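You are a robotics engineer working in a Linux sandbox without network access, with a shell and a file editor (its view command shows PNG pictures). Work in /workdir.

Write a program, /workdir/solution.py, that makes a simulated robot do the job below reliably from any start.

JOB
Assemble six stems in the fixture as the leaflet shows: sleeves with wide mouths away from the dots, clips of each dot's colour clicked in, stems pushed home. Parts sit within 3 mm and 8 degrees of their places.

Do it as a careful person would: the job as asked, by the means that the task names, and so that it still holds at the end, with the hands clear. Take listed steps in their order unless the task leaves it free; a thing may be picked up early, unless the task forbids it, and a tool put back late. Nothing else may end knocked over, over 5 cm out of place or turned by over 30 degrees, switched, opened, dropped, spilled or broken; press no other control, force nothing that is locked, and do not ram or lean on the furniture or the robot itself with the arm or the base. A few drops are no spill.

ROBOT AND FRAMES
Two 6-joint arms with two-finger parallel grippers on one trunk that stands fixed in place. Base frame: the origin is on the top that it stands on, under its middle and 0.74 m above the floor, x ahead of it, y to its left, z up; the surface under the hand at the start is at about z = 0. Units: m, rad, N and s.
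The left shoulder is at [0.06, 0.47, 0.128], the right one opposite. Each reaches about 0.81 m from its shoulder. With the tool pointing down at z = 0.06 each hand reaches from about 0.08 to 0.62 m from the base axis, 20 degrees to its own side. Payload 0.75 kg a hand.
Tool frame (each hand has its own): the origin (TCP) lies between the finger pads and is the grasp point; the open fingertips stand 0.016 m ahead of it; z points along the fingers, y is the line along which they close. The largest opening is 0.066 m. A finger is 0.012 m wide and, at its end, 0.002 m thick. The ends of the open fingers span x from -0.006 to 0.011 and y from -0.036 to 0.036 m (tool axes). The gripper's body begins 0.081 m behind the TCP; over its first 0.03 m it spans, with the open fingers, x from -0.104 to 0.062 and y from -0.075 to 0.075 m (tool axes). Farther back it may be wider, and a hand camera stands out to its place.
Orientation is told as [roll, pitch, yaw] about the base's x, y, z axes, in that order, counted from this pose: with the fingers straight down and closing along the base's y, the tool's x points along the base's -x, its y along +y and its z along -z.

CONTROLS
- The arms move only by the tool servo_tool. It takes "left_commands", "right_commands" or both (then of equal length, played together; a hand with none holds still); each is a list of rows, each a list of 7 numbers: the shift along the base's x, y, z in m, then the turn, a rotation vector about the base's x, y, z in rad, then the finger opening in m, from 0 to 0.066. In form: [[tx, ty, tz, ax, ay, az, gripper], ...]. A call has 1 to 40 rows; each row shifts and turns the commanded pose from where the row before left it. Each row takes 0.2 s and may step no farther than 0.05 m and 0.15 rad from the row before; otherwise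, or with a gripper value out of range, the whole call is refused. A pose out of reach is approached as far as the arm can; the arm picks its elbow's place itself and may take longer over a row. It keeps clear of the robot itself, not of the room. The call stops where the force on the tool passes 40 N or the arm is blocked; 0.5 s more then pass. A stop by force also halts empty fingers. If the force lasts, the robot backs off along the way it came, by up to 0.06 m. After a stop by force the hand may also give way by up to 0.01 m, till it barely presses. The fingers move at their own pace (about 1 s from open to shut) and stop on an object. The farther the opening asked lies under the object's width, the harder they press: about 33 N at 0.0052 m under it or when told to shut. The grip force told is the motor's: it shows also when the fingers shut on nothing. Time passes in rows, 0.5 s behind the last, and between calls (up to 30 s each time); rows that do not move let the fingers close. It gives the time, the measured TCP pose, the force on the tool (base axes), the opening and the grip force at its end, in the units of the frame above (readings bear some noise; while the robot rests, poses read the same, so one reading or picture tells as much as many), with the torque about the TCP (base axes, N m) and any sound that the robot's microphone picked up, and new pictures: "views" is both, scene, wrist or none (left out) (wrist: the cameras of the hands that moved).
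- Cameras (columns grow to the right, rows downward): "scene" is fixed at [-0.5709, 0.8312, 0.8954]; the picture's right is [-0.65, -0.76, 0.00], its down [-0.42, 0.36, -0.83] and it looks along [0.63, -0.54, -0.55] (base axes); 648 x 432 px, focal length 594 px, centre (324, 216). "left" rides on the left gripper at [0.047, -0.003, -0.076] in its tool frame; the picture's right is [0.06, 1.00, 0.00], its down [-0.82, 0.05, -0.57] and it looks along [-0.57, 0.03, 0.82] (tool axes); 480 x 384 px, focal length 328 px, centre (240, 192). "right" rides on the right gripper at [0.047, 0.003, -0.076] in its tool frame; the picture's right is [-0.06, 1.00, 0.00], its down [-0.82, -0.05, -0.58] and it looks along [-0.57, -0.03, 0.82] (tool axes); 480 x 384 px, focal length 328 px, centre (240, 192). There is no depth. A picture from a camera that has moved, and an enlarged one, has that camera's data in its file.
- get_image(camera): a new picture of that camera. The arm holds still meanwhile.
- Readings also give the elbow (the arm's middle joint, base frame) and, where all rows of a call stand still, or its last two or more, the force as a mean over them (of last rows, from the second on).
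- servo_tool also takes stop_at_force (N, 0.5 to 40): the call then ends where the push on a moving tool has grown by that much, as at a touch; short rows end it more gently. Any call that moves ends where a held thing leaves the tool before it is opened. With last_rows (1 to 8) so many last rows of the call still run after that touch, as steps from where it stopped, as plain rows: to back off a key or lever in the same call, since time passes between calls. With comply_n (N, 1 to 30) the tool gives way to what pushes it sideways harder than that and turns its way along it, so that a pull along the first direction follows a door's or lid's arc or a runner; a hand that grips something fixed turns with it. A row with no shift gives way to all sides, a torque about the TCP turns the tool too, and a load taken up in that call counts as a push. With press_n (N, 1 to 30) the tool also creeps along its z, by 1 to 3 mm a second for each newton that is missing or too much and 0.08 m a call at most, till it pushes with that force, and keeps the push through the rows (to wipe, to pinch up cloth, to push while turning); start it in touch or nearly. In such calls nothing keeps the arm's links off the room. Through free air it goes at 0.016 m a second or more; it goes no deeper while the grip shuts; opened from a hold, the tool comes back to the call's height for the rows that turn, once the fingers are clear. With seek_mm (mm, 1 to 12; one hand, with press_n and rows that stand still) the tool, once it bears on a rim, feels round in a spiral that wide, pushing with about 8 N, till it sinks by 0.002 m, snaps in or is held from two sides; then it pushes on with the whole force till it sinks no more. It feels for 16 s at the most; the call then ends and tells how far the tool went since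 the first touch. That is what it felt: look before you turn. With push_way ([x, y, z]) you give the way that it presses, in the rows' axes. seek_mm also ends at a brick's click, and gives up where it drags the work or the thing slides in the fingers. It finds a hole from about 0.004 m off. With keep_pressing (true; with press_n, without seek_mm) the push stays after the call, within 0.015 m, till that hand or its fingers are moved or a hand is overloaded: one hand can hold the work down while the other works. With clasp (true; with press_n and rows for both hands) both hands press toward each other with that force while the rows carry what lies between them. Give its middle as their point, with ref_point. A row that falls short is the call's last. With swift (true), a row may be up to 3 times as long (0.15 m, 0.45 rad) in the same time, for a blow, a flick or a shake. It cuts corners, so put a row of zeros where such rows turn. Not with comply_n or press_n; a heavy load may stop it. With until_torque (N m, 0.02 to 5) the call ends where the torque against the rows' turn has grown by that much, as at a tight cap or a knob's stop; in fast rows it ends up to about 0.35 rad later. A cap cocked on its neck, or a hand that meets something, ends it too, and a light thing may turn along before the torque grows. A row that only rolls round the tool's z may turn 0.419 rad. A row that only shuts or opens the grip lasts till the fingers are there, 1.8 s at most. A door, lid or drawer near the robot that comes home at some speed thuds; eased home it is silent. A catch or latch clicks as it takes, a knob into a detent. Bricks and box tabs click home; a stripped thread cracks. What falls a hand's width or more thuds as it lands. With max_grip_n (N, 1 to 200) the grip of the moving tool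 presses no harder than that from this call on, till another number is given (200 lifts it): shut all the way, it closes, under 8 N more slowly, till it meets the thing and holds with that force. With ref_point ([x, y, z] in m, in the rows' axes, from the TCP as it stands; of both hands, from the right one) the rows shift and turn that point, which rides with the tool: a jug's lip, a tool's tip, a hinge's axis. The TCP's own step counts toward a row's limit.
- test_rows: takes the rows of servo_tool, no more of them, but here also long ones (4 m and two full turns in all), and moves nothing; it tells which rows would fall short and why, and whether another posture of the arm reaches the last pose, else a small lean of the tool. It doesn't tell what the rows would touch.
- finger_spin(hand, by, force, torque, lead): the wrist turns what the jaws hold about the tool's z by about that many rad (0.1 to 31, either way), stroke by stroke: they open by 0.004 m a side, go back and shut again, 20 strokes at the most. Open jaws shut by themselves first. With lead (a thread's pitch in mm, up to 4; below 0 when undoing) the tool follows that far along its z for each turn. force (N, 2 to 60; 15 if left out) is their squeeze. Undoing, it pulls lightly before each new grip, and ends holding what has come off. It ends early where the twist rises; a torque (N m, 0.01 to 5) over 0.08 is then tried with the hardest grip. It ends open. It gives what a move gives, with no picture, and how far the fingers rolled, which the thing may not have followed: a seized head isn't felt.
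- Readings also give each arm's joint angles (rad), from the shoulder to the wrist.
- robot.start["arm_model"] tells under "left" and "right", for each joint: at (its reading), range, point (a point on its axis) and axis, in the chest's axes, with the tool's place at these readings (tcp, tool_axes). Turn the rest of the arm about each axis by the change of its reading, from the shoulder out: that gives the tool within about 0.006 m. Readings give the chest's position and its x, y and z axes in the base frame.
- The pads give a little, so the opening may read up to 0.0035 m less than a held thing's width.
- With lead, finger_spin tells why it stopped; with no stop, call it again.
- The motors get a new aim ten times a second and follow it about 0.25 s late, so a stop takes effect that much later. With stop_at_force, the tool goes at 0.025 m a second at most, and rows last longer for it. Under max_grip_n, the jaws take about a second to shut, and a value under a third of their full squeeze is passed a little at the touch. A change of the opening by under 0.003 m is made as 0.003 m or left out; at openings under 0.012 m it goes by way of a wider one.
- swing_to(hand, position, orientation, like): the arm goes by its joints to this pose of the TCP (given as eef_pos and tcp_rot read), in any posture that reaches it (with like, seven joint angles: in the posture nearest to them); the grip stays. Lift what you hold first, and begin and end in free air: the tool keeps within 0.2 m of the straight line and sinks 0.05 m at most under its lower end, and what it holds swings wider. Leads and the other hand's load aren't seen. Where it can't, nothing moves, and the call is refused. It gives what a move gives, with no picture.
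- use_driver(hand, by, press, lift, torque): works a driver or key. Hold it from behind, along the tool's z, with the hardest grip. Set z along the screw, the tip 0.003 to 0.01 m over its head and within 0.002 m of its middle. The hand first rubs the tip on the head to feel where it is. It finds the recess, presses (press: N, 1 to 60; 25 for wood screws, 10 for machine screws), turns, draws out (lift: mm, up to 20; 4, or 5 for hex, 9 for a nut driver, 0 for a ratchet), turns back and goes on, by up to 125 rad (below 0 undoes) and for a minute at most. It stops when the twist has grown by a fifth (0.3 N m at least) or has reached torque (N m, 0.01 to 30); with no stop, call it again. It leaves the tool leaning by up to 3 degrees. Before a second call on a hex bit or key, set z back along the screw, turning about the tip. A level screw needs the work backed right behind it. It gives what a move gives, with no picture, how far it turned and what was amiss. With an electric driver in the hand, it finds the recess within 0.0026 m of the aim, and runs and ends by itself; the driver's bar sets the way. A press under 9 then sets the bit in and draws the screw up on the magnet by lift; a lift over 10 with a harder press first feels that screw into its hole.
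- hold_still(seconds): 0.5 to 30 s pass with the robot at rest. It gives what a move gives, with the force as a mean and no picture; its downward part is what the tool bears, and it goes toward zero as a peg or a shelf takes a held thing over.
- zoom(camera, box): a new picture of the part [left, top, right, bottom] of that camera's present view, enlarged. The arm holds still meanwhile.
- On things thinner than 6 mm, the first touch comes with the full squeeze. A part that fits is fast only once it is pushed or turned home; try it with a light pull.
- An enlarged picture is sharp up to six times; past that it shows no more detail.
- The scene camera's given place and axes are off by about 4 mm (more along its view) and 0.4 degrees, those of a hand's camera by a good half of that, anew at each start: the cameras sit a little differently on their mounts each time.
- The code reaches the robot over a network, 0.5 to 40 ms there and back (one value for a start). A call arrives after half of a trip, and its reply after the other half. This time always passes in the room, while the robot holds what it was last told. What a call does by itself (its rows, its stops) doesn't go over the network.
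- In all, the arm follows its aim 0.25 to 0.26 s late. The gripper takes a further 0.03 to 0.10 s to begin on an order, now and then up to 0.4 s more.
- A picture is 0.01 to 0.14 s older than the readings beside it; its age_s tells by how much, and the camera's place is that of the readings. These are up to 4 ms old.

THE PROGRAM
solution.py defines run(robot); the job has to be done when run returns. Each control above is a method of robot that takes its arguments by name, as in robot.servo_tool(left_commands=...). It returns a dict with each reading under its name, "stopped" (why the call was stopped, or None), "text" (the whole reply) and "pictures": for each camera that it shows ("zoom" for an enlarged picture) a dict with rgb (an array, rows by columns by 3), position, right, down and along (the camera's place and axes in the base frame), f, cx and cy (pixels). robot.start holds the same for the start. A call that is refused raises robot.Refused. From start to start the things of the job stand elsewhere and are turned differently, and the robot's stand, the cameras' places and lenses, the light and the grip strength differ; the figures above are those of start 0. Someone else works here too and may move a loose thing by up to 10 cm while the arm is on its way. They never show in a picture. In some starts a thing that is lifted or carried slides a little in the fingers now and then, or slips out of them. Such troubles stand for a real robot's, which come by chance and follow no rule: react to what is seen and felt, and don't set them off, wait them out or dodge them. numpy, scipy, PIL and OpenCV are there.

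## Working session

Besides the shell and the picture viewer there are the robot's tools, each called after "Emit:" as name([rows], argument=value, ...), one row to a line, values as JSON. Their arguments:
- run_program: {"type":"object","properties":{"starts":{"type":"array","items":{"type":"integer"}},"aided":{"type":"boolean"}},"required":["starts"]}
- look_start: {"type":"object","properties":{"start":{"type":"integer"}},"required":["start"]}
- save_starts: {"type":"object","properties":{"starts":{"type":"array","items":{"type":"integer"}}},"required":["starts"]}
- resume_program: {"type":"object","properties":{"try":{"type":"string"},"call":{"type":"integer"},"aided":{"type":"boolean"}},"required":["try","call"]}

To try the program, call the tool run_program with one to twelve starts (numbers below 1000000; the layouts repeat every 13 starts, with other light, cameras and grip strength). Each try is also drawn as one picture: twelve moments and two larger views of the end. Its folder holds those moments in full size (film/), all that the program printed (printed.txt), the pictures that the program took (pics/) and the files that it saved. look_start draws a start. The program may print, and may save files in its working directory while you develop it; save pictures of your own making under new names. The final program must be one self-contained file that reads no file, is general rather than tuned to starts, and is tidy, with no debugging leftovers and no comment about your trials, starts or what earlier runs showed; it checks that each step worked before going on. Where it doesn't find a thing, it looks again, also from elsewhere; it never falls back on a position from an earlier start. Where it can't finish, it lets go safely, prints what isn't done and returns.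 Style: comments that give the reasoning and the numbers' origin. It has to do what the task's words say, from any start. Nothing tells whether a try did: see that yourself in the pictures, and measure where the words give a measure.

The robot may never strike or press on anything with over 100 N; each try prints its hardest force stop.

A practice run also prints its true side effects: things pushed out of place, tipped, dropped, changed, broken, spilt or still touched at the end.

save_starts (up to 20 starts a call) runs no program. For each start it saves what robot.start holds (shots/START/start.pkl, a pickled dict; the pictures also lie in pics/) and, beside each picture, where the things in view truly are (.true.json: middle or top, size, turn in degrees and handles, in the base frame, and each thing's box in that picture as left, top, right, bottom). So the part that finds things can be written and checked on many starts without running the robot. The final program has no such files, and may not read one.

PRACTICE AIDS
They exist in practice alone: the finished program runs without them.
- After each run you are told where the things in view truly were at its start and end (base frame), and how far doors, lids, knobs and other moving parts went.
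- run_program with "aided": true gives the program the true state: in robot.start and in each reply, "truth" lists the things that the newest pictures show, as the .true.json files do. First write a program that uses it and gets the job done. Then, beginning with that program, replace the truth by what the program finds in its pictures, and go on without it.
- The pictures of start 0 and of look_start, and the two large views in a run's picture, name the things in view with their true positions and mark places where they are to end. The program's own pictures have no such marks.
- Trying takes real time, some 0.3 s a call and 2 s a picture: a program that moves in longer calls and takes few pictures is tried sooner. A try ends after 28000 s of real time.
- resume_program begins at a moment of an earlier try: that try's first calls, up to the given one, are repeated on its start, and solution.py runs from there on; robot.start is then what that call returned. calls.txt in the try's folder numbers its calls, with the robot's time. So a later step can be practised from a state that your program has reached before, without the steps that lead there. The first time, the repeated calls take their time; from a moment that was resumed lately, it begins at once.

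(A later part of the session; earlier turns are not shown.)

```bash
cd /workdir; cat dev/p4_arm.py
```

```text
# ----------------------------------------------------------------------------- the arms
# The hand's frame has the tool's axes, with its origin between the fingertips.

FINGERTIPS = shift(3.8, 0, 16)
MOUNTS = {      # the cameras in the hand's frame, from the robot's description
    "left": shift(43.2, -2.76, -91.5) @ turn(*np.array([-28.1, -26.43, 83.63]) * DEG),
    "right": shift(43.2, 2.76, -91.5) @ turn(*np.array([-26.86, -28.55, 90.23]) * DEG)}
JOINTS = [0, 1, 3, 4, 5, 6]     # of the seven readings; the third is a dummy
GIRTH = np.array([94, 50, 44, 38, 32, 26])      # radii round the forearm, from the elbow's housing on
SWING = (-1.13, 1.33)           # rad; beyond these test_rows says that the arm would meet the body

GAINS = np.array([80, 230, 230, 50, 50, 26]) * 1e3   # N mm / rad; the joints' stiffness
SLACK = np.array([4, 12, 8, 1.5, 3, 4]) * 1e-3      # rad; most of each joint's dead band, the arm stretched out

# The readings are off by several degrees and millimetres. A Kalman filter learns why from
# every picture of a known thing. Its parts, with their standard deviations beforehand:
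OFFSETS, SAG, WRIST, STAND, LOCAL = slice(0, 6), slice(6, 8), slice(8, 14), slice(14, 20), slice(20, 26)
DOUBT = np.r_[np.array([1.5, 1, 1, 2.5, 2.5, 2.5]) * DEG,    # each joint's zero
              np.array([1.0, 1.0]) * DEG,                    # shoulder and elbow at full stretch
              spread(2, 2, 2, 1, 1, 1),                      # the hand on its wrist
              spread(1, 1, 2, 0.1, 0.1, 0.1),                # the arm's base in the world
              spread(0.6, 0.6, 0.8, 0.15, 0.15, 0.15)]       # the rest, which varies with posture

ENOUGH = 0.45       # a thing that is there scores 0.55 or more, a chance fit under 0.4

Sighting = namedtuple("Sighting", "pose in_camera score whole merit state doubt")


class Mishap(Exception):
    """A step did not go as planned; it may be tried again."""


def hand_pose(x=0.0, y=0.0, z=0.0, yaw=0.0, pitch=0.0, roll=0.0):
    """Fingers down, the camera looking along `yaw`; a positive pitch tips its view down."""
    return shift(x, y, z) @ turn(z=yaw) @ turn(y=pitch) @ turn(x=roll) @ pose(DOWN)


def split(step, pace):
    """A twist as rows of at most `pace` mm; none if it is next to nothing."""
    count = int(np.ceil(max(norm(step[:3]) / pace, norm(step[3:]) / 0.1) - 1e-3))
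    return [step / max(count, 1)] * count


def dead_bands(J):
    """For the posture with this Jacobian. Friction grows with the weight's lever: 220 mm from
    the shoulder it is two thirds of that at 470 mm."""
    return SLACK * min(1, 1 / 3 + abs(J[2, 1]) / 700)


class Arm:
    def __init__(self, robot, side):
        self.robot, self.side = robot, side
        model, chest = robot.start["arm_model"][side], np.array(robot.start["chest position"])
        self.axes = np.array([np.array(model["axis"][j]) / norm(model["axis"][j]) for j in JOINTS])
        self.pivots = (np.array(model["point"])[JOINTS] + chest) * 1000
        self.limits = np.vstack([np.add(SWING, (-0.03, 0.03)), np.array(model["range"])[JOINTS[1:]]])
        self.home_q = np.array(model["at"])[JOINTS]
        self.home = axes_pose(model["tool_axes"], (np.array(model["tcp"]) + chest) * 1000)
        self.wrist = apply(inv(self.home @ FINGERTIPS), self.pivots[4])     # in the hand's frame
        self.mount = MOUNTS[side]
        self.lens = None                    # any whole picture of this camera
        self.base = np.eye(4)               # the robot's base frame in the world
        self.state, self.doubt = np.zeros(26), np.diag(DOUBT ** 2)
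        self.opening = 66.0                 # as last ordered
        self.q = self.home_q
        self.lead = np.zeros(6)             # how far each joint's aim is ahead of the joint
        self.load = None                    # the part between the fingers,
        self.held = self.grasp = None       # its pose in the hand's frame, how it was taken,
        self.troubles = 0                   # and the mishaps since
        self.sounds = ""
        self.balked = False                 # whether the last move was cut short by the robot's body
        self.bad_poses = []                 # of the hand, where something went wrong
        self._note(robot.start)
        self.origin = self.hand             # where the last move began

    # ---- where the hand is

    def _note(self, reply):
        side = self.side
        q = np.array(reply[side + "_joint angles"])[JOINTS]
        # What the model can't explain fades over about half a radian of joint travel.
        keep = np.ones(26)
        keep[LOCAL] = np.exp(-norm(q - self.q) / 0.6)
        self.state = self.state * keep
        self.doubt = self.doubt * np.outer(keep, keep) + np.diag((1 - keep ** 2) * DOUBT ** 2)
        self.q = q
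        R = Rotation.from_euler("xyz", reply[side + "_tcp_rot"]).as_matrix() @ DOWN
        # The pose is read more finely than the joints, so the difference is carried along.
        self.finer = gap(self._chain(q)[0], pose(R, np.array(reply[side + "_eef_pos"]) * 1000))
        self.width = reply[side + "_gripper_width"] * 1000
        self.force = self.base[:3, :3] @ reply[side + "_force"]

    def _chain(self, q):
        """The tool's pose in the base frame for these joint angles, and its Jacobian."""
        R, p, axes, pivots = np.eye(3), np.zeros(3), [], []
        for axis, pivot, angle in zip(self.axes, self.pivots, q - self.home_q):
            axes.append(R @ axis)
            pivots.append(R @ pivot + p)
            R = R @ cv2.Rodrigues(axis * angle)[0]
            p = pivots[-1] - R @ pivot
        tool = pose(R, p) @ self.home
        return tool, np.vstack([np.cross(axes, tool[:3, 3] - pivots).T, np.transpose(axes)])

    def _true(self, q, state):
        """The hand's pose in the world when the joints read q."""
        bent = q + state[OFFSETS]
        bent[1:3] -= state[SAG] * self._chain(q)[1][2, 1:3] / 600      # by the weight's lever
        tool = nudge(self._chain(bent)[0], self.finer)
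        return nudge(untwist(state[STAND]) @ self.base @ tool @ FINGERTIPS @ untwist(state[WRIST]), state[LOCAL])

    @property
    def hand(self):
        return self._true(self.q, self.state)

    @property
    def camera(self):
        return self.hand @ self.mount

    def forearm(self, q):
        """Points along it in the world, from the elbow (60 mm ahead of the shoulder and 300 mm
        above it when that joint reads 0) to the wrist."""
        swing = pose(None, self.pivots[1]) @ turn(z=q[0] * self.axes[0, 2])
        elbow = apply(swing @ turn(y=q[1]), (60, 0, 300))
        wrist = apply(self._chain(q)[0] @ FINGERTIPS, self.wrist)
        return apply(self.base, np.linspace(elbow, wrist, len(GIRTH)))

    def cramped(self, q):
        """Whether the controls would stop short of this posture. They keep the roots of the
        fingers about 105 mm from the front of the arm's own turret."""
        turret = apply(shift(*self.pivots[0, :2]) @ turn(z=q[0] * self.axes[0, 2]), (39, 0, 76))
        roots = apply(self._chain(q)[0] @ FINGERTIPS, [(-4, -39, -75), (-4, 39, -75)])
        return np.linalg.norm(roots - turret, axis=1).min() < 108

    def anchor(self, base, loose):
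        """Move the world's origin: the robot's base frame lies at this pose in it, this surely."""
        self.base = base
        self.doubt[STAND, STAND] += np.diag(loose ** 2)

    def joints_for(self, hand, q=None):
        """The joint readings that put the hand at this pose, or None. The search starts at q,
        or else with the elbow up and the wrist's last joint in mid range."""
        if q is None:
            here = apply(inv(self.base) @ hand, self.wrist) - self.pivots[1]
            q = np.array([np.arctan2(here[1], here[0]) * self.axes[0, 2], 0.3, 1.5, 0, 1.35, 0])
            if not SWING[0] - 0.15 < q[0] < SWING[1] + 0.15:
                return None
            q[5] = twist(inv(self._true(q, self.state)) @ hand)[5] * np.sign(self.axes[5] @ self.home[:3, 2])
        for _ in range(25):
            error = gap(inv(self.base) @ self._true(q, self.state) @ inv(FINGERTIPS), inv(self.base) @ hand @ inv(FINGERTIPS))
            if norm(error[:3]) < 0.03 and norm(error[3:]) < 2e-4:
                q = np.r_[q[:5], np.angle(np.exp(1j * q[5]))]
                return q if (q > self.limits[:, 0]).all() and (q < self.limits[:, 1]).all() else None
            step = np.linalg.solve(self._chain(q + self.state[OFFSETS])[1], error)
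            q = q + step / max(1, np.abs(step).max() / 0.4)
            if q[2] < 0.1:      # the elbow is straight: out of reach
                return None
        return None

    # ---- looking

    def picture(self, point=None):
        """The camera's whole view, or enlarged about a point as if that were 100 mm away."""
        if point is None:
            picture = Picture(self.robot.get_image(camera=self.side)["pictures"][self.side])
        else:
            point = apply(inv(self.camera), point)
            half = self.lens.size / 2 / np.clip(point[2] / 100, 1.1, 5)
            middle = np.clip(self.lens.project(point), half, self.lens.size - half)
            box = [int(round(edge)) for edge in (*(middle - half), *(middle + half))]
            picture = Picture(self.robot.zoom(camera=self.side, box=box)["pictures"]["zoom"])
        for polygon in finger_shadows(self.width):
            picture.cover(apply(inv(self.mount), polygon))
        return picture

    def find_mount(self):
        """The camera sits a little differently each time; the open fingers show how."""
        picture = self.lens = Picture(self.robot.get_image(camera=self.side)["pictures"][self.side])
        match = Match(picture, finger_shape(self.width), inv(MOUNTS[self.side]),
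                      np.diag(spread(2.5, 2, 3, 0.3, 0.3, 0.3) ** 2))
        if match.score > 0.6:
            self.mount = inv(match.pose)
        return match.score > 0.6

    def sight(self, picture, shape, guess, loose, blockers=(), rest=np.eye(4)):
        """Match a thing near the guess (a pose in the world; `loose` is its spread), from
        which it stands off by `rest`. The difference is shared between the thing and the
        filter, by how unsure each is."""
        def seen(x):
            return inv(self._true(self.q, self.state + x[:26]) @ self.mount) @ guess @ untwist(x[26:]) @ rest
        expected = seen(np.zeros(32))
        slopes = np.array([twist(inv(expected) @ seen(d)) for d in np.eye(32) * 1e-4]).T / 1e-4
        doubt = block_diag(self.doubt, np.diag(loose ** 2))
        joint = slopes @ doubt @ slopes.T + np.diag(spread(0.1, 0.1, 0.1, 0.03, 0.03, 0.03) ** 2)
        view = inv(self.camera)
        match = Match(picture, shape, expected, joint, [(s, view @ T) for s, T in blockers])
        gain, x = doubt @ slopes.T @ np.linalg.inv(joint), np.zeros(32)
        for _ in range(3):
            x = gain @ (twist(inv(seen(x)) @ match.pose) + slopes @ x)
        shrink = match.information @ np.linalg.inv(np.eye(6) + joint @ match.information)
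        return Sighting(guess @ untwist(x[26:]) @ rest, match.pose, match.score * (match.seen >= 25), match.whole,
                        max(match.merit, 0), self.state + x[:26], (doubt - doubt @ slopes.T @ shrink @ slopes @ doubt)[:26, :26])

    def believe(self, sighting):
        """The thing's pose in the world, or None. If it is there, the filter learns from it."""
        if sighting.score < ENOUGH:
            return None
        self.state, self.doubt = sighting.state, sighting.doubt
        self.base, self.state[STAND] = untwist(self.state[STAND]) @ self.base, 0
        return sighting.pose

    def locate(self, picture, shape, guesses, loose, blockers=()):
        return self.believe(max((self.sight(picture, shape, guess, loose, blockers) for guess in guesses), key=lambda s: s.merit))

    def locate_held(self, picture, shape, guess, loose, slides):
        """The same for a thing between the fingers; poses are in the hand's frame. It pivots about
        the pads. It is taken to have slid down or tipped `slides` times as far if that fits clearly better."""
        lever = np.eye(6)
        lever[:3, 3:] = np.cross(inv(guess)[:3, 3] * (1, 0, 0), np.eye(3)).T
        matches = {s: Match(picture, shape, inv(self.mount) @ guess, lever @ np.diag((loose * (1, 1, s, 1, s, 1)) ** 2) @ lever.T)
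                   for s in {1, slides}}
        match = matches[slides if matches[slides].merit > 1.1 * matches[1].merit else 1]
        return self.mount @ match.pose if match.score >= ENOUGH - 0.05 and match.seen >= 20 else None

    def follow_tip(self, picture):
        """A stem may have tipped in the fingers, which shows at its far end alone. So raise its
        model about the pads until the top of the tip leaves the stem's colour, which at this
        grazing angle pales to that of wood."""
        pads = shift(inv(self.held)[0, 3])
        for pitch in np.arange(15, -20, -0.2) * DEG:
            held = self.held @ pads @ turn(y=pitch) @ inv(pads)
            top = apply(inv(self.mount) @ held, [(106.5, y, 4.3) for y in (-2, 0, 2)])
            if picture.share("orange", top) + picture.share("wood", top) == 0:
                return held
        return self.held

    def lifted(self, place, rise):
        """This pose moved along the camera's line of sight until it lies so much higher."""
        ray = self.camera[:3, 3] - place[:3, 3]
        return shift(*ray * rise / ray[2]) @ place

    def aimed(self, hand, point):
        """This pose slid sideways until the point shows just short of the fingertips, in the
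        part of the picture that the fingers leave free (5 to 25 degrees off the hand's z)."""
        eye, ray = apply(hand, self.mount[:3, 3]), hand[:3, :3] @ (-np.tan(17 * DEG), 0, 1)
        return shift(*(point - eye - ray * (point[2] - eye[2]) / ray[2])) @ hand

    # ---- moving

    def along(self, start, goal):
        """Hand poses and joints about every 40 mm or 0.25 rad of the way that `go` takes."""
        q0, q1 = self.joints_for(start), self.joints_for(goal)
        if q0 is None or q1 is None:
            yield goal, None
            return
        count, q = int(max(norm(gap(start, goal)[:3]) / 40, np.abs(q1 - q0).max() / 0.25)) + 1, q0
        for t in np.arange(1, count + 1) / count:
            hand = pose(self._true(q0 + t * (q1 - q0), self.state)[:3, :3], start[:3, 3] + t * gap(start, goal)[:3])
            q = self.joints_for(hand, q)
            yield hand, q

    def _steps(self, q0, q1, pace):
        """A straight line for the tool, turned as the joints would turn it, so that the
        wrist goes round the way that it can. `pace` is in mm a row."""
        first, last = self._chain(q0)[0], self._chain(q1)[0]
        count = int(max(norm(last[:3, 3] - first[:3, 3]) / pace, np.abs(q1 - q0).max() / 0.2)) + 1
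        while True:
            path = [pose(self._chain(q0 + t * (q1 - q0))[0][:3, :3], first[:3, 3] + t * (last[:3, 3] - first[:3, 3]))
                    for t in np.linspace(0, 1, count + 1)]
            steps = np.array([gap(a, b) for a, b in zip(path, path[1:])])
            if np.linalg.norm(steps[:, 3:], axis=1).max() < 0.14:       # the controls allow 0.15
                return steps
            count += 1 + count // 10

    def _send(self, steps, **options):
        """Play these steps. What the joints don't follow of them is kept in mind as lead."""
        rows = [[*map(float, step[:3] / 1000), *map(float, step[3:]), self.opening / 1000] for step in steps]
        self.lead = self.lead + np.linalg.solve(self._chain(self.q)[1], sum(steps, np.zeros(6)))
        for i in range(0, len(rows), 40):
            before = self.q
            reply = self.robot.servo_tool(**{self.side + "_commands": rows[i:i + 40]}, views="none", **options)
            self._note(reply)
            self.sounds += str(reply.get("heard") or "")
            self.lead -= self.q - before
            self.balked = "out of reach" in reply["text"]
            if self.balked:
                self.lead = np.clip(self.lead, -SLACK, SLACK)
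            if reply["stopped"]:
                self.lead = np.zeros(6)
                self.check_grip()
                raise Mishap(f"the {self.side} arm was stopped")

    def go(self, hand, pace=45.0, touching=False):
        """Move by the difference between where the hand is and this pose. A joint that turns
        back first gets its dead band on top, or the hand would swerve by several mm. In free
        air, what is then still missing is put down to gravity; in touch it is strain, which
        the next move takes off again."""
        before, self.origin = self.q, self.hand
        q = self.joints_for(hand, before if norm(gap(self.hand, hand)[3:]) < 0.5 else None)
        if q is None:
            raise Mishap(f"the {self.side} arm can't reach")
        steps = self._steps(before, q, pace)
        first, last = self._chain(before)[1], self._chain(q)[1]
        going, ending = (np.linalg.solve(J, step) * len(steps) for J, step in ((first, steps[0]), (last, steps[-1])))
        slack = dead_bands(last)
        early = np.where(np.abs(going) > 0.002, np.sign(going) * slack, np.clip(self.lead, -slack, slack))
        late = np.where(np.abs(ending) > 0.02, np.sign(ending) * slack, early)
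        # The arm trails its rows and a picture may be 0.14 s old, so still rows let it come to rest.
        still = np.zeros((1 + (pace > 20), 6))
        self._send([*split(first @ (early - self.lead), 25), *steps, *split(last @ (late - early), 25), *still])
        self.lead = q + late - self.q
        if self.balked or not (touching or self.resting):
            self.lead = np.where(np.abs(self.q - before) > 0.005, late, np.clip(self.lead, -slack, slack))
        if norm(gap(self.hand, hand)[:3]) > (5 if self.balked and pace < 20 else 30):
            raise Mishap(f"the {self.side} arm did not get there")

    def relax(self):
        """Take off all strain, lest the hand spring aside when the fingers open."""
        self._send(split(self._chain(self.q)[1] @ -self.lead, 25))

    def sink(self, hand, pace=4.0, touching=False):
        """A short, nearly vertical move. The wrist takes out the level error by tilting the hand
        a fraction of a degree, so that the big joints with their wide dead bands need not turn back."""
        now, upright = apply(self.hand, self.wrist), apply(hand, self.wrist)
        tilt = np.cross(upright - hand[:3, 3], (now - upright) * (1, 1, 0)) / norm(self.wrist) ** 2
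        self.go(nudge(hand, np.r_[0, 0, 0, tilt * min(1, 1.2 * DEG / (norm(tilt) + 1e-9))]), pace, touching)

    def settle(self, hand, within, tries=4):
        """Soft joints with friction stop a millimetre or so off, so go again until the hand is
        close enough. `within` holds the tolerances across the table and in height. False if
        it comes to rest on something instead."""
        for _ in range(tries):
            error = gap(self.hand, hand)
            if self.resting or (norm(error[:2]) < within[0] and abs(error[2]) < within[1]):
                break
            # A height that is good enough is left alone.
            self.sink(shift(z=-error[2] * (abs(error[2]) < within[1])) @ hand, 8)
        free = not self.resting
        if not free:
            self.relax()
        return free

    def feel(self, way, distance, step=3.0):
        """Advance in steps until the hand touches, and take the last push back. Friction alone
        makes for up to 3 mm of lag or 4 N, but only a touch makes for both, once a first step
        has taken up the joints' dead bands."""
        self.go(shift(*way * 2) @ self.hand, 8)
        start, force, ordered = self.hand[:3, 3], self.force, 0.0
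        while ordered < distance:
            self._send([np.r_[self.base[:3, :3].T @ way * step, 0, 0, 0]])
            ordered += step
            lag = ordered - (self.hand[:3, 3] - start) @ way
            if lag + (force - self.force) @ way / 2 > 5:
                return self._send([np.r_[self.base[:3, :3].T @ way * -lag, 0, 0, 0]])

    def lean(self, force):
        """Push with this much more force, until the next `go`. The arm is five times softer
        sideways than outwards, so each joint is wound up by its own share of the load."""
        tool, J = self._chain(self.q)
        force = self.base[:3, :3].T @ force
        lever = (tool @ FINGERTIPS)[:3, 3] - tool[:3, 3]
        wind = J.T @ np.r_[force, np.cross(lever, force)] / GAINS
        if force[2] < -1:
            # A shoulder that has been lifting must cross its dead band, or the elbow alone would push, and sideways.
            wind[1] += max(dead_bands(J)[1] - self.lead[1], 0)
        self._send(split(J @ wind, 8))

    def grip(self, opening, squeeze=200):
        """Open or shut. A row that only changes the grip lasts until the fingers are there."""
        self.opening = float(opening)
        self._send(np.zeros((1, 6)), max_grip_n=squeeze)

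    def take(self, part, held, grasp):
        self.load, self.held, self.grasp, self.troubles = part, held, grasp, 0

    @property
    def holding(self):
        return self.width > 4       # half of the thinnest part

    @property
    def resting(self):
        return self.force[2] > 8    # in free air, friction reads as 6 N upwards at most

    def check_grip(self):
        if self.load and not self.holding:
            raise Mishap(f"the {self.load.kind.name} has slipped out")
```

```bash
cd /workdir; cat dev/p5_plan.py
```

```text
# ----------------------------------------------------------------------------- planning

CRUISE = 90.0       # fingertips in transit: 30 mm over the filled fixture, for load and sag
DROOP = 0.2         # a stem can tip in the fingers by 11 degrees, which is 30 mm at its far end
OWN_SIDE = 590.0    # the table's half width; a wall or other furniture stands beyond
FAR_SIDE = 320.0    # the other arm waits beyond this

# The outside of the hand is a cross: the fingers' rail, a bracket ahead and the camera behind.
BODY = np.array([(x, y, z) for x in (-30, 25) for y in (-75, -38, 0, 38, 75) for z in (-90, -115)]
                + [(x, y, z) for x, z in ((-108, -105), (-108, -150), (-70, -105), (58, -97)) for y in (-24, 24)]
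                + [(x, y, z) for x in (-30, 30) for y in (-35, 35) for z in (-180, -235)], float)


class Kind(namedtuple("Kind", "name shape length width rests opening gripped depth spots ends pitches spare_spots slants")):
    """The size is that of a part's patch of colour, `rests` are the poses in which it can lie on
    a floor (upright first), `gripped` is what the fingers read on it. They take it at one of the
    `spots` along it, their lowest corner `depth` under its axis, at one of the `pitches`. Just
    to move it, any of the `spare_spots` and `slants` (roll and skew, either way) will do."""

    def fits(self, width):
        return abs(width - self.gripped) < 2


# The hand's pose is in the part's `frame`. Only a square grasp serves for fitting.
Grasp = namedtuple("Grasp", "cost hand opening square")
NO_GRASP = Grasp(np.inf, None, None, False)


def rests(*poses):
    return [shift(z=height) @ turn(z=yaw * DEG) @ turn(roll * DEG, pitch * DEG) for height, roll, pitch, yaw in poses]


# A sleeve is taken between its lugs. It can also lie on a lug, or on its pocket.
SLEEVE = Kind("sleeve", sleeve_shape(), 96, 20,
              rests((SLEEVE_AXIS, 0, 0, 0), (SLEEVE_AXIS, 180, 0, 0),
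                    *((z, s * roll, 0, 0) for z, roll in ((13.2, 42), (17, 90), (13.2, 138)) for s in (-1, 1))),
              42, 28.1, 6.0, (1.6,), (0, 180), (0, -8, 8, -16, 16, -23, 23, -30, 30), (1.6, -34, 41),
              ((0, 0), (10, 0), (18, 0), (36, 0), (45, 0), (0, 25), (10, 25)))
# A clip is taken as low as the pocket's rails allow. It can lie on any of its sides.
CLIPS = {colour: Kind(colour + " clip", clip_shape(colour), 16, 10,
                      rests((CLIP_MIDDLE, 0, 0, 0), (4, 180, 0, 0), (5.4, 90, 0, 0), (5.4, -90, 0, 0),
                            (8.5, 0, -90, 0), (8.5, 0, 90, 0)),
                      24, 10.3, 2.0, (0,), (0, 180), SLEEVE.pitches, (0,), ((0, 0), (10, 0), (20, 0), (0, 90)))
         for colour in ("red", "green", "blue")}
# A stem is taken behind its middle, leaning back, so that the camera sees the tip ahead.
STEM = Kind("stem", stem_shape(), 210, 7, rests((STEM_AXIS, 0, 0, 0)),
            26, 8.0, 4.0, (-50, -30, -12), (0,), (-12, -18, -9, -6, -24), (-12, -55, 35, 85), ((0, 0), (10, 0), (20, 0)))

# The normals of the flats that the pads line up with: every 45 degrees round a part, and its ends.
FLATS = np.array([(0, np.cos(a), np.sin(a)) for a in np.arange(8) * 45 * DEG] + [(1, 0, 0), (-1, 0, 0)])


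class Part:
    """A part rests on a level floor at this height, or, if that is None, is perched anyhow."""

    def __init__(self, kind, place, floor=None, score=1.0):
        self.kind, self.floor, self.score = kind, floor, score
        self.handled, self.looks = False, 0
        self.put(place)

    def put(self, place):
        self.rest = max(self.kind.rests, key=lambda rest: round(rest[2, :3] @ place[2, :3], 6))
        self.ground = level(place @ inv(self.rest), self.floor)
        self.pose = place if self.floor is None else self.ground @ self.rest
        # Grasps are planned in a level frame at its middle, but follow a long perched part's slant.
        self.frame = pose(self.ground[:3, :3], self.pose[:3, 3])
        if self.floor is None and not self.small and place[2, 2] > np.cos(35 * DEG):
            self.rest, self.frame, self.ground = self.kind.rests[0], place, place @ inv(self.kind.rests[0])

    @property
    def upright(self):
        return self.rest is self.kind.rests[0]

    @property
    def shape(self):
        return ROD if self.kind is STEM and self.floor is None else self.kind.shape

    @property
    def small(self):
        return self.kind.length < 30

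    @property
    def block(self):
        half = np.array([self.kind.length / 2 + 3, 0.7 * self.kind.width, 0.65 * self.kind.width])
        return self.pose, -half, half


def fingers(opening):
    """Points on the outside of the fingers, in the hand's frame."""
    outline = ((-5, 1.8, 0), (5, 1.8, 0), (-9, 4, -12), (7, 7, -12), (10, 13, -25), (14, 21, -44), (-23, 5, -50))
    return np.array([(x, s * (opening / 2 + y), z) for x, y, z in outline for s in (-1, 1)])


def clearance(points, blocks):
    """How far each point is from the nearest of these blocks: (pose, low corner, high corner)."""
    gaps = [np.full(len(points), np.inf)]
    for place, low, high in blocks:
        p = apply(inv(place), points)
        gaps.append(np.maximum(low - p, p - high).max(1))
    return np.min(gaps, 0)


def underside(arm, droop):
    """Points under the arm's load in the hand's frame, were it to hang down from the pads at this slope."""
    if not arm.load:
        return []
    kind, pads = arm.load.kind, inv(arm.held)[0, 3]
    return [apply(arm.held, [(x, side * 0.7 * kind.width, -0.6 * kind.width - droop * abs(x - pads))
                             for x in np.linspace(-0.53, 0.53, 7) * kind.length for side in (-1, 1)])]


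def raised(hand, z):
    """The hand drawn back along its fingers up to this height."""
    return hand @ shift(z=max(z - hand[2, 3], 0) / hand[2, 2])


def grasp_pose(spot, end, pitch, depth, roll=0):
    """The hand in the part's frame. The fingertips are 10 mm wide, so a corner dips with
    pitch; they are set so that the slanting pads stay centred on the spot."""
    slant = np.sin(pitch * DEG)
    return (shift(spot) @ turn(x=roll * DEG) @ turn(z=end * DEG)
            @ hand_pose(-(2 + 1.5 * depth) * slant, 0, 5 * abs(slant) - depth, 0, pitch * DEG))


def pinched(held):
    """Where a part ends up in the hand's frame once the pads have closed on it."""
    flat = FLATS[np.argmax(FLATS @ held[1, :3])]
    axis = np.cross(flat, held[1, :3])
    spot = shift(inv(held)[0, 3])
    held = held @ spot @ turn(*axis * np.arcsin(norm(axis)) / (norm(axis) + 1e-9))
    return shift(y=-held[1, 3]) @ held @ inv(spot)


def landing(kind, held):
    """The most upright rest in which a part held like this can be laid down with level
    jaws (off slanting ones it rolls), and with the hand's body off the table."""
    def merit(rest):
        hand = rest @ inv(held)
        return rest[2, 2] - 10 * max(abs(hand[2, 1]) - 0.3, 0) - max(10 - apply(hand, BODY)[:, 2].min(), 0) / 5
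    return max(kind.rests, key=merit)


def makeshifts(kind):
    """Grasps that will do to move a part: anywhere along it, slanting, or shallow."""
    grasps = []
    slants = {(a * roll, b * skew) for roll, skew in kind.slants for a, b in product((-1, 1), repeat=2)}
    for spot, end, pitch, (roll, skew), loss in product(kind.spare_spots, (0, 180), (0, -15, 15, -30, 28, -45),
                                                        sorted(slants), (0, 0.1, 0.2, 0.3, 0.37)):
        # Slanting pads lever a clip about more readily than a long part.
        cost = abs(spot) / 25 + abs(pitch) / 12 + abs(roll) / (3 if kind.length < 30 else 6) + abs(skew) / 8 + 20 * loss
        # Rolled, the lower finger is in the way of going deep, the more so the wider they open.
        grasps.append(Grasp(cost, grasp_pose(spot, end + skew, pitch, kind.depth - loss * kind.width, roll),
                            (kind.gripped + 8 if roll else kind.opening) + min(abs(skew) / 3, 9), False))
    return grasps


def lug_grasps(part):
    """Far behind an arm's swing a sleeve is reached only with the hand nearly level, and then no
    finger gets under it. But the pair of lugs on its near side can be pinched lengthwise."""
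    lugs = apply(inv(part.frame) @ part.pose, [(19.25, side * 14.5, 0) for side in (-1, 1)])
    return [Grasp(2 - pitch / 8 + abs(skew) / 3, hand_pose(x, y, z - 2, (skew - np.sign(y) * 90) * DEG, pitch * DEG), 24, False)
            for (x, y, z), pitch, skew in product(lugs, (-42, -48, -54, -58), (0, -12, 12))
            if part.kind is SLEEVE and abs(y) > 9 and z > -1]


def rightings(part):
    """Grasps after which a tumbled part can be laid down more upright than it is."""
    if part.small:
        # The hand's body lets it pitch from -52 to 38 degrees: just a quarter turn. The
        # clip's closed sides are a better hold than its ends.
        hands = [turn(z=end * DEG) @ hand_pose(pitch=pitch * DEG) @ shift(z=-1.2)
                 for end in range(0, 360, 90) for pitch in (-52, 38)]
        grasps = [Grasp(2 * abs(hand[:3, 1] @ part.rest[:3, 0]), hand, 28, False) for hand in hands]
    else:
        # From 33 degrees the pads turn a sleeve on to its next flat.
        grasps = [Grasp(abs(pitch) / 12, grasp_pose(1.6, end, pitch, 2, roll), 36, False)
                  for end in (0, 180) for pitch in (0, -15, 15) for roll in (-33, 33)]
    return [grasp for grasp in grasps
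            if landing(part.kind, pinched(inv(part.frame @ grasp.hand) @ part.pose))[2, 2] > part.rest[2, 2] + 0.1]


class Planner:
    """Chooses grasps, viewpoints and routes that the arms can reach without touching anything."""

    def __init__(self, arms):
        self.arms = arms
        # Upright cylinders in the base frame (centre, radius, top): the mast, which leans back,
        # and the arms' feet, with the margin that the controls keep round them, and turrets.
        self.columns = [((x, 0), radius, top)
                        for x, radius, top in ((-10, 50, 65), (-10, 34, 135), (-25, 30, 250), (-70, 50, 2000))]
        self.columns += [(arm.pivots[0, :2], radius, top) for arm in arms for radius, top in ((116, 76), (55, 170))]
        self.room = []                      # blocks: the leaflet and the wall
        self.bench, self.rack = [], []      # the fixture and the clips' rack, where the fingers work
        self.loose = []                     # parts seen lying about

    def distances(self, arm, points, bench=True):
        """How far each of these points in the world is from the nearest fixed thing."""
        p, outwards = apply(inv(arm.base), points), points[:, 1] * np.sign(arm.pivots[0, 1])
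        blocks = self.room + (self.bench + self.rack if bench else [])
        gaps = [OWN_SIDE - outwards, FAR_SIDE + outwards, clearance(points, blocks)]
        gaps += [np.maximum(np.hypot(*(p[:, :2] - centre).T) - radius, p[:, 2] - top) for centre, radius, top in self.columns]
        return np.min(gaps, 0)

    def neighbours(self, part):
        return self.bench + self.rack + [other.block for other in self.loose if other is not part]

    def strain(self, arm, hand, q, load=(), working=False):
        """A cost for one pose: 0 if easy, growing near obstacles and the ends of the joints'
        ranges, infinite if unsafe. `load` holds points of a carried part in the hand's frame."""
        if q is None or not SWING[0] < q[0] < SWING[1] or not 0.5 < q[2] < 2.8 or abs(q[5]) > 2.93 or arm.cramped(q):
            return np.inf
        body, tips = apply(hand, BODY), apply(hand, np.vstack([fingers(44), *load]))
        room = min(self.distances(arm, body).min(), body[:, 2].min() - 4,
                   clearance(body, [part.block for part in self.loose]).min(),
                   self.distances(arm, tips, not working).min(),
                   (self.distances(arm, arm.forearm(q)) - GIRTH).min())
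        if room < 6:
            return np.inf
        return (max(0, 25 - room) / 5 + 60 * max(0, q[0] - SWING[1] + 0.06) + 35 * max(0, 1.0 - q[2]) ** 2
                + 5 * max(0, abs(q[5]) - 2.6))

    def cost(self, arm, hands, working=True):
        """The worst strain among these poses. What has failed before had better be done otherwise."""
        worst = 0.0
        for hand in hands:
            failures = sum(near(hand, bad, spread(40, 40, 100, 5, 5, 15)) for bad in arm.bad_poses)
            worst = max(worst, self.strain(arm, hand, arm.joints_for(hand), working=working) + 3 * failures)
            if worst == np.inf:
                break
        return worst

    def easiest(self, arm, hands):
        """The first of these poses that is easy, else the least hard."""
        return min(hands, key=lambda hand: max(self.cost(arm, [hand]), 3))

    def above(self, arm, hand):
        """Where the approach to this pose begins. That is at cruising height, but lower
        where the arm would be at full stretch or would lean back against the wall."""
        heights = [z for z in (55, 72, CRUISE) if z > hand[2, 3] + 28] or [max(hand[2, 3], CRUISE)]
        costs = [self.cost(arm, [raised(hand, z)], False) + (CRUISE - z) / 12 for z in heights]
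        return raised(hand, heights[np.argmin(costs)])

    def way_out(self, arm):
        """Above the hand; an arm at full stretch has to draw in a little to get there."""
        over = self.above(arm, arm.hand)
        inward = (apply(arm.base, arm.pivots[0]) - over[:3, 3]) * (1, 1, 0)
        return over if arm.joints_for(over) is not None else shift(*inward / 20) @ over

    def approach(self, arm, hand):
        """The cost of coming down to this pose."""
        if self.cost(arm, [hand]) == np.inf:
            return np.inf
        over = self.above(arm, hand)
        return self.cost(arm, [hand, over]) + (CRUISE - over[2, 3]) / 12

    def holds(self, kind, places):
        """For each arm, the square grasps with which it can hold a part at all these places and
        see its front end (25 of the 30 degrees in view), each with what it costs more than its best."""
        holds = {}
        for arm in self.arms:
            grasps = []
            for spot, end, pitch in product(kind.spots, kind.ends, kind.pitches):
                hand = grasp_pose(spot, end, pitch, kind.depth)
                tip = apply(inv(hand @ arm.mount), (kind.length / 2 * np.cos(end * DEG), 0, 0))
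                if tip[1] < tip[2] * np.tan(25 * DEG):
                    cost = (abs(pitch - kind.pitches[0]) + abs(spot - kind.spots[0])) / 8
                    grasps.append(Grasp(cost + self.cost(arm, [place @ hand for place in places]), hand, kind.opening, True))
            least = min(grasp.cost for grasp in grasps)
            holds[arm] = [grasp._replace(cost=grasp.cost - least) for grasp in grasps if grasp.cost < np.inf]
        return holds

    def grasp(self, part, grasps, limit=np.inf):
        """The best of these grasps (listed by arm) for a part as it lies, and its arm."""
        best, chosen = NO_GRASP, None
        for grasp, arm in sorted(((grasp, arm) for arm in grasps for grasp in grasps[arm]), key=lambda pair: pair[0].cost):
            if grasp.cost >= min(best.cost, limit):
                break
            hand = part.frame @ grasp.hand
            if part.floor is None:
                # A perched part has to be taken anyhow, but if possible not where the fingers would shut on a post.
                jaws = np.vstack([fingers(opening) for opening in np.linspace(part.kind.gripped, grasp.opening, 5)])
                cost = grasp.cost + 10 * (clearance(apply(hand, jaws), [(np.eye(4), *box) for box in FIXTURE.boxes]).min() < 0)
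            else:
                # The fingers come down wide open, so that the camera sees past them, until 30 mm short.
                stages = (grasp.opening, 0), (grasp.opening, 12), (66, 30)
                tips = apply(hand, np.vstack([fingers(opening) - (0, 0, back) for opening, back in stages]))
                free = tips[:, 2].min() > part.floor - 1 and clearance(tips, self.neighbours(part)).min() > 1.8
                cost = grasp.cost if free else np.inf
            if cost < min(best.cost, limit):
                cost += self.approach(arm, hand)
            if cost < min(best.cost, limit):
                best, chosen = grasp._replace(cost=cost), arm
        return best, chosen

    def useful_grasp(self, part, holds, limit):
        """One of the holds for an upright part, else a grasp that rights it."""
        if part.upright and part.shape is not ROD:
            return self.grasp(part, holds, limit)
        return self.grasp(part, dict.fromkeys(self.arms, rightings(part) if part.floor is not None else []), limit + 3)

    def handy_spot(self, arm, holds):
        """The arm's load as it would lie in the nearest free place where it can be put down and
        (unless `holds` is None) taken up again with ease. None if there is none."""
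        kind = arm.load.kind
        rest = landing(kind, arm.held)
        here = level(arm.hand @ arm.held @ inv(rest), 0)
        outline = list(product(np.linspace(-0.55, 0.55, 12) * kind.length, (-kind.width, 0, kind.width), [0]))
        moves = product(range(-420, 421, 35), range(-420, 421, 35), range(-150, 181, 30))
        for x, y, yaw in sorted(moves, key=lambda move: np.hypot(move[0], move[1]) + abs(move[2])):
            part = Part(kind, shift(x, y) @ here @ turn(z=yaw * DEG) @ rest, 0)
            points, hand = apply(part.frame, outline), part.pose @ inv(arm.held)
            if (min(self.distances(arm, points).min(), clearance(points, self.neighbours(part)).min()) > 20
                    and clearance(apply(hand, fingers(kind.opening)), self.neighbours(part)).min() > 5
                    and apply(inv(arm.base), points)[:, 0].min() > 0 and self.approach(arm, hand) < 6
                    and (holds is None or self.useful_grasp(part, holds, 3)[1])):
                return part
        return None

    def viewpoint(self, arm, point, distance, yaws=range(0, 360, 30)):
        """A hand pose from which the camera looks at this point, as steeply as may be, or None."""
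        best = (np.inf, None)
        for pitch in (15, 0, -15):
            for yaw in yaws:
                hand = hand_pose(0, 0, 0, yaw * DEG, pitch * DEG)
                hand = shift(*(point - apply(hand @ arm.mount, (0, 0, distance)))) @ hand
                q = arm.joints_for(hand)
                cost = self.strain(arm, hand, q)
                if cost < np.inf:
                    best = min(best, (cost + (15 - pitch) / 10 + norm(q - arm.q) / 2, hand), key=lambda item: item[0])
        return best[1]

    def route(self, arm, goal):
        """Hand poses that lead to a goal in free air: up if need be, then straight across if that is
        free, else by way of one pose, either higher still or in the open in front of the arm's base."""
        start, load = arm.hand, underside(arm, 0)
        if start[2, 3] < 50 or self.strain(arm, start, arm.q, load) == np.inf:
            start = self.way_out(arm)

        def berth(hand):
            return clearance(apply(hand, np.vstack([BODY, fingers(66), *load])), self.room).min()

        def free(a, b, hanging, margin, leeway=0):
            return all(q is not None and (self.strain(arm, hand, q, hanging) < np.inf and berth(hand) > margin
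                                          or norm(gap(hand, goal)[:3]) < 1 or norm(gap(hand, a)[:3]) < leeway)
                       for hand, q in arm.along(a, b))

        inward = -np.sign(arm.pivots[0, 1])
        vias = [arm.base @ shift(*arm.pivots[0, :2]) @ turn(z=inward * swing * DEG) @ hand_pose(radius, 0, z, yaw * DEG)
                for swing, radius, z, yaw in product((15, 35, 55, 70), (260, 340, 420), (CRUISE, 180), range(-150, 151, 50))]
        vias += [shift(z=30) @ start] if arm.load else []
        vias.sort(key=lambda via: sum(norm(d[:3]) + 60 * norm(d[3:]) for d in (gap(start, via), gap(via, goal))))
        # Where it can be had, a load gets room to tip, and the leaflet, which slides at a touch, a wide
        # berth. Out of a tight spot the first 100 mm can't be free, but they lead towards the open.
        wide = min(35, berth(start), berth(goal)) - 5
        for hanging, margin, leeway in ((underside(arm, DROOP), wide, 0), (load, wide, 0), (load, 0, 0), (load, 0, 100)):
            if free(start, goal, hanging, margin):
                return [start, goal]
            for via in vias:
                if (self.strain(arm, via, arm.joints_for(via), hanging) < np.inf
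                        and free(start, via, hanging, margin, leeway) and free(via, goal, hanging, margin)):
                    return [start, via, goal]
        raise Mishap(f"the {arm.side} arm finds no free way")
```

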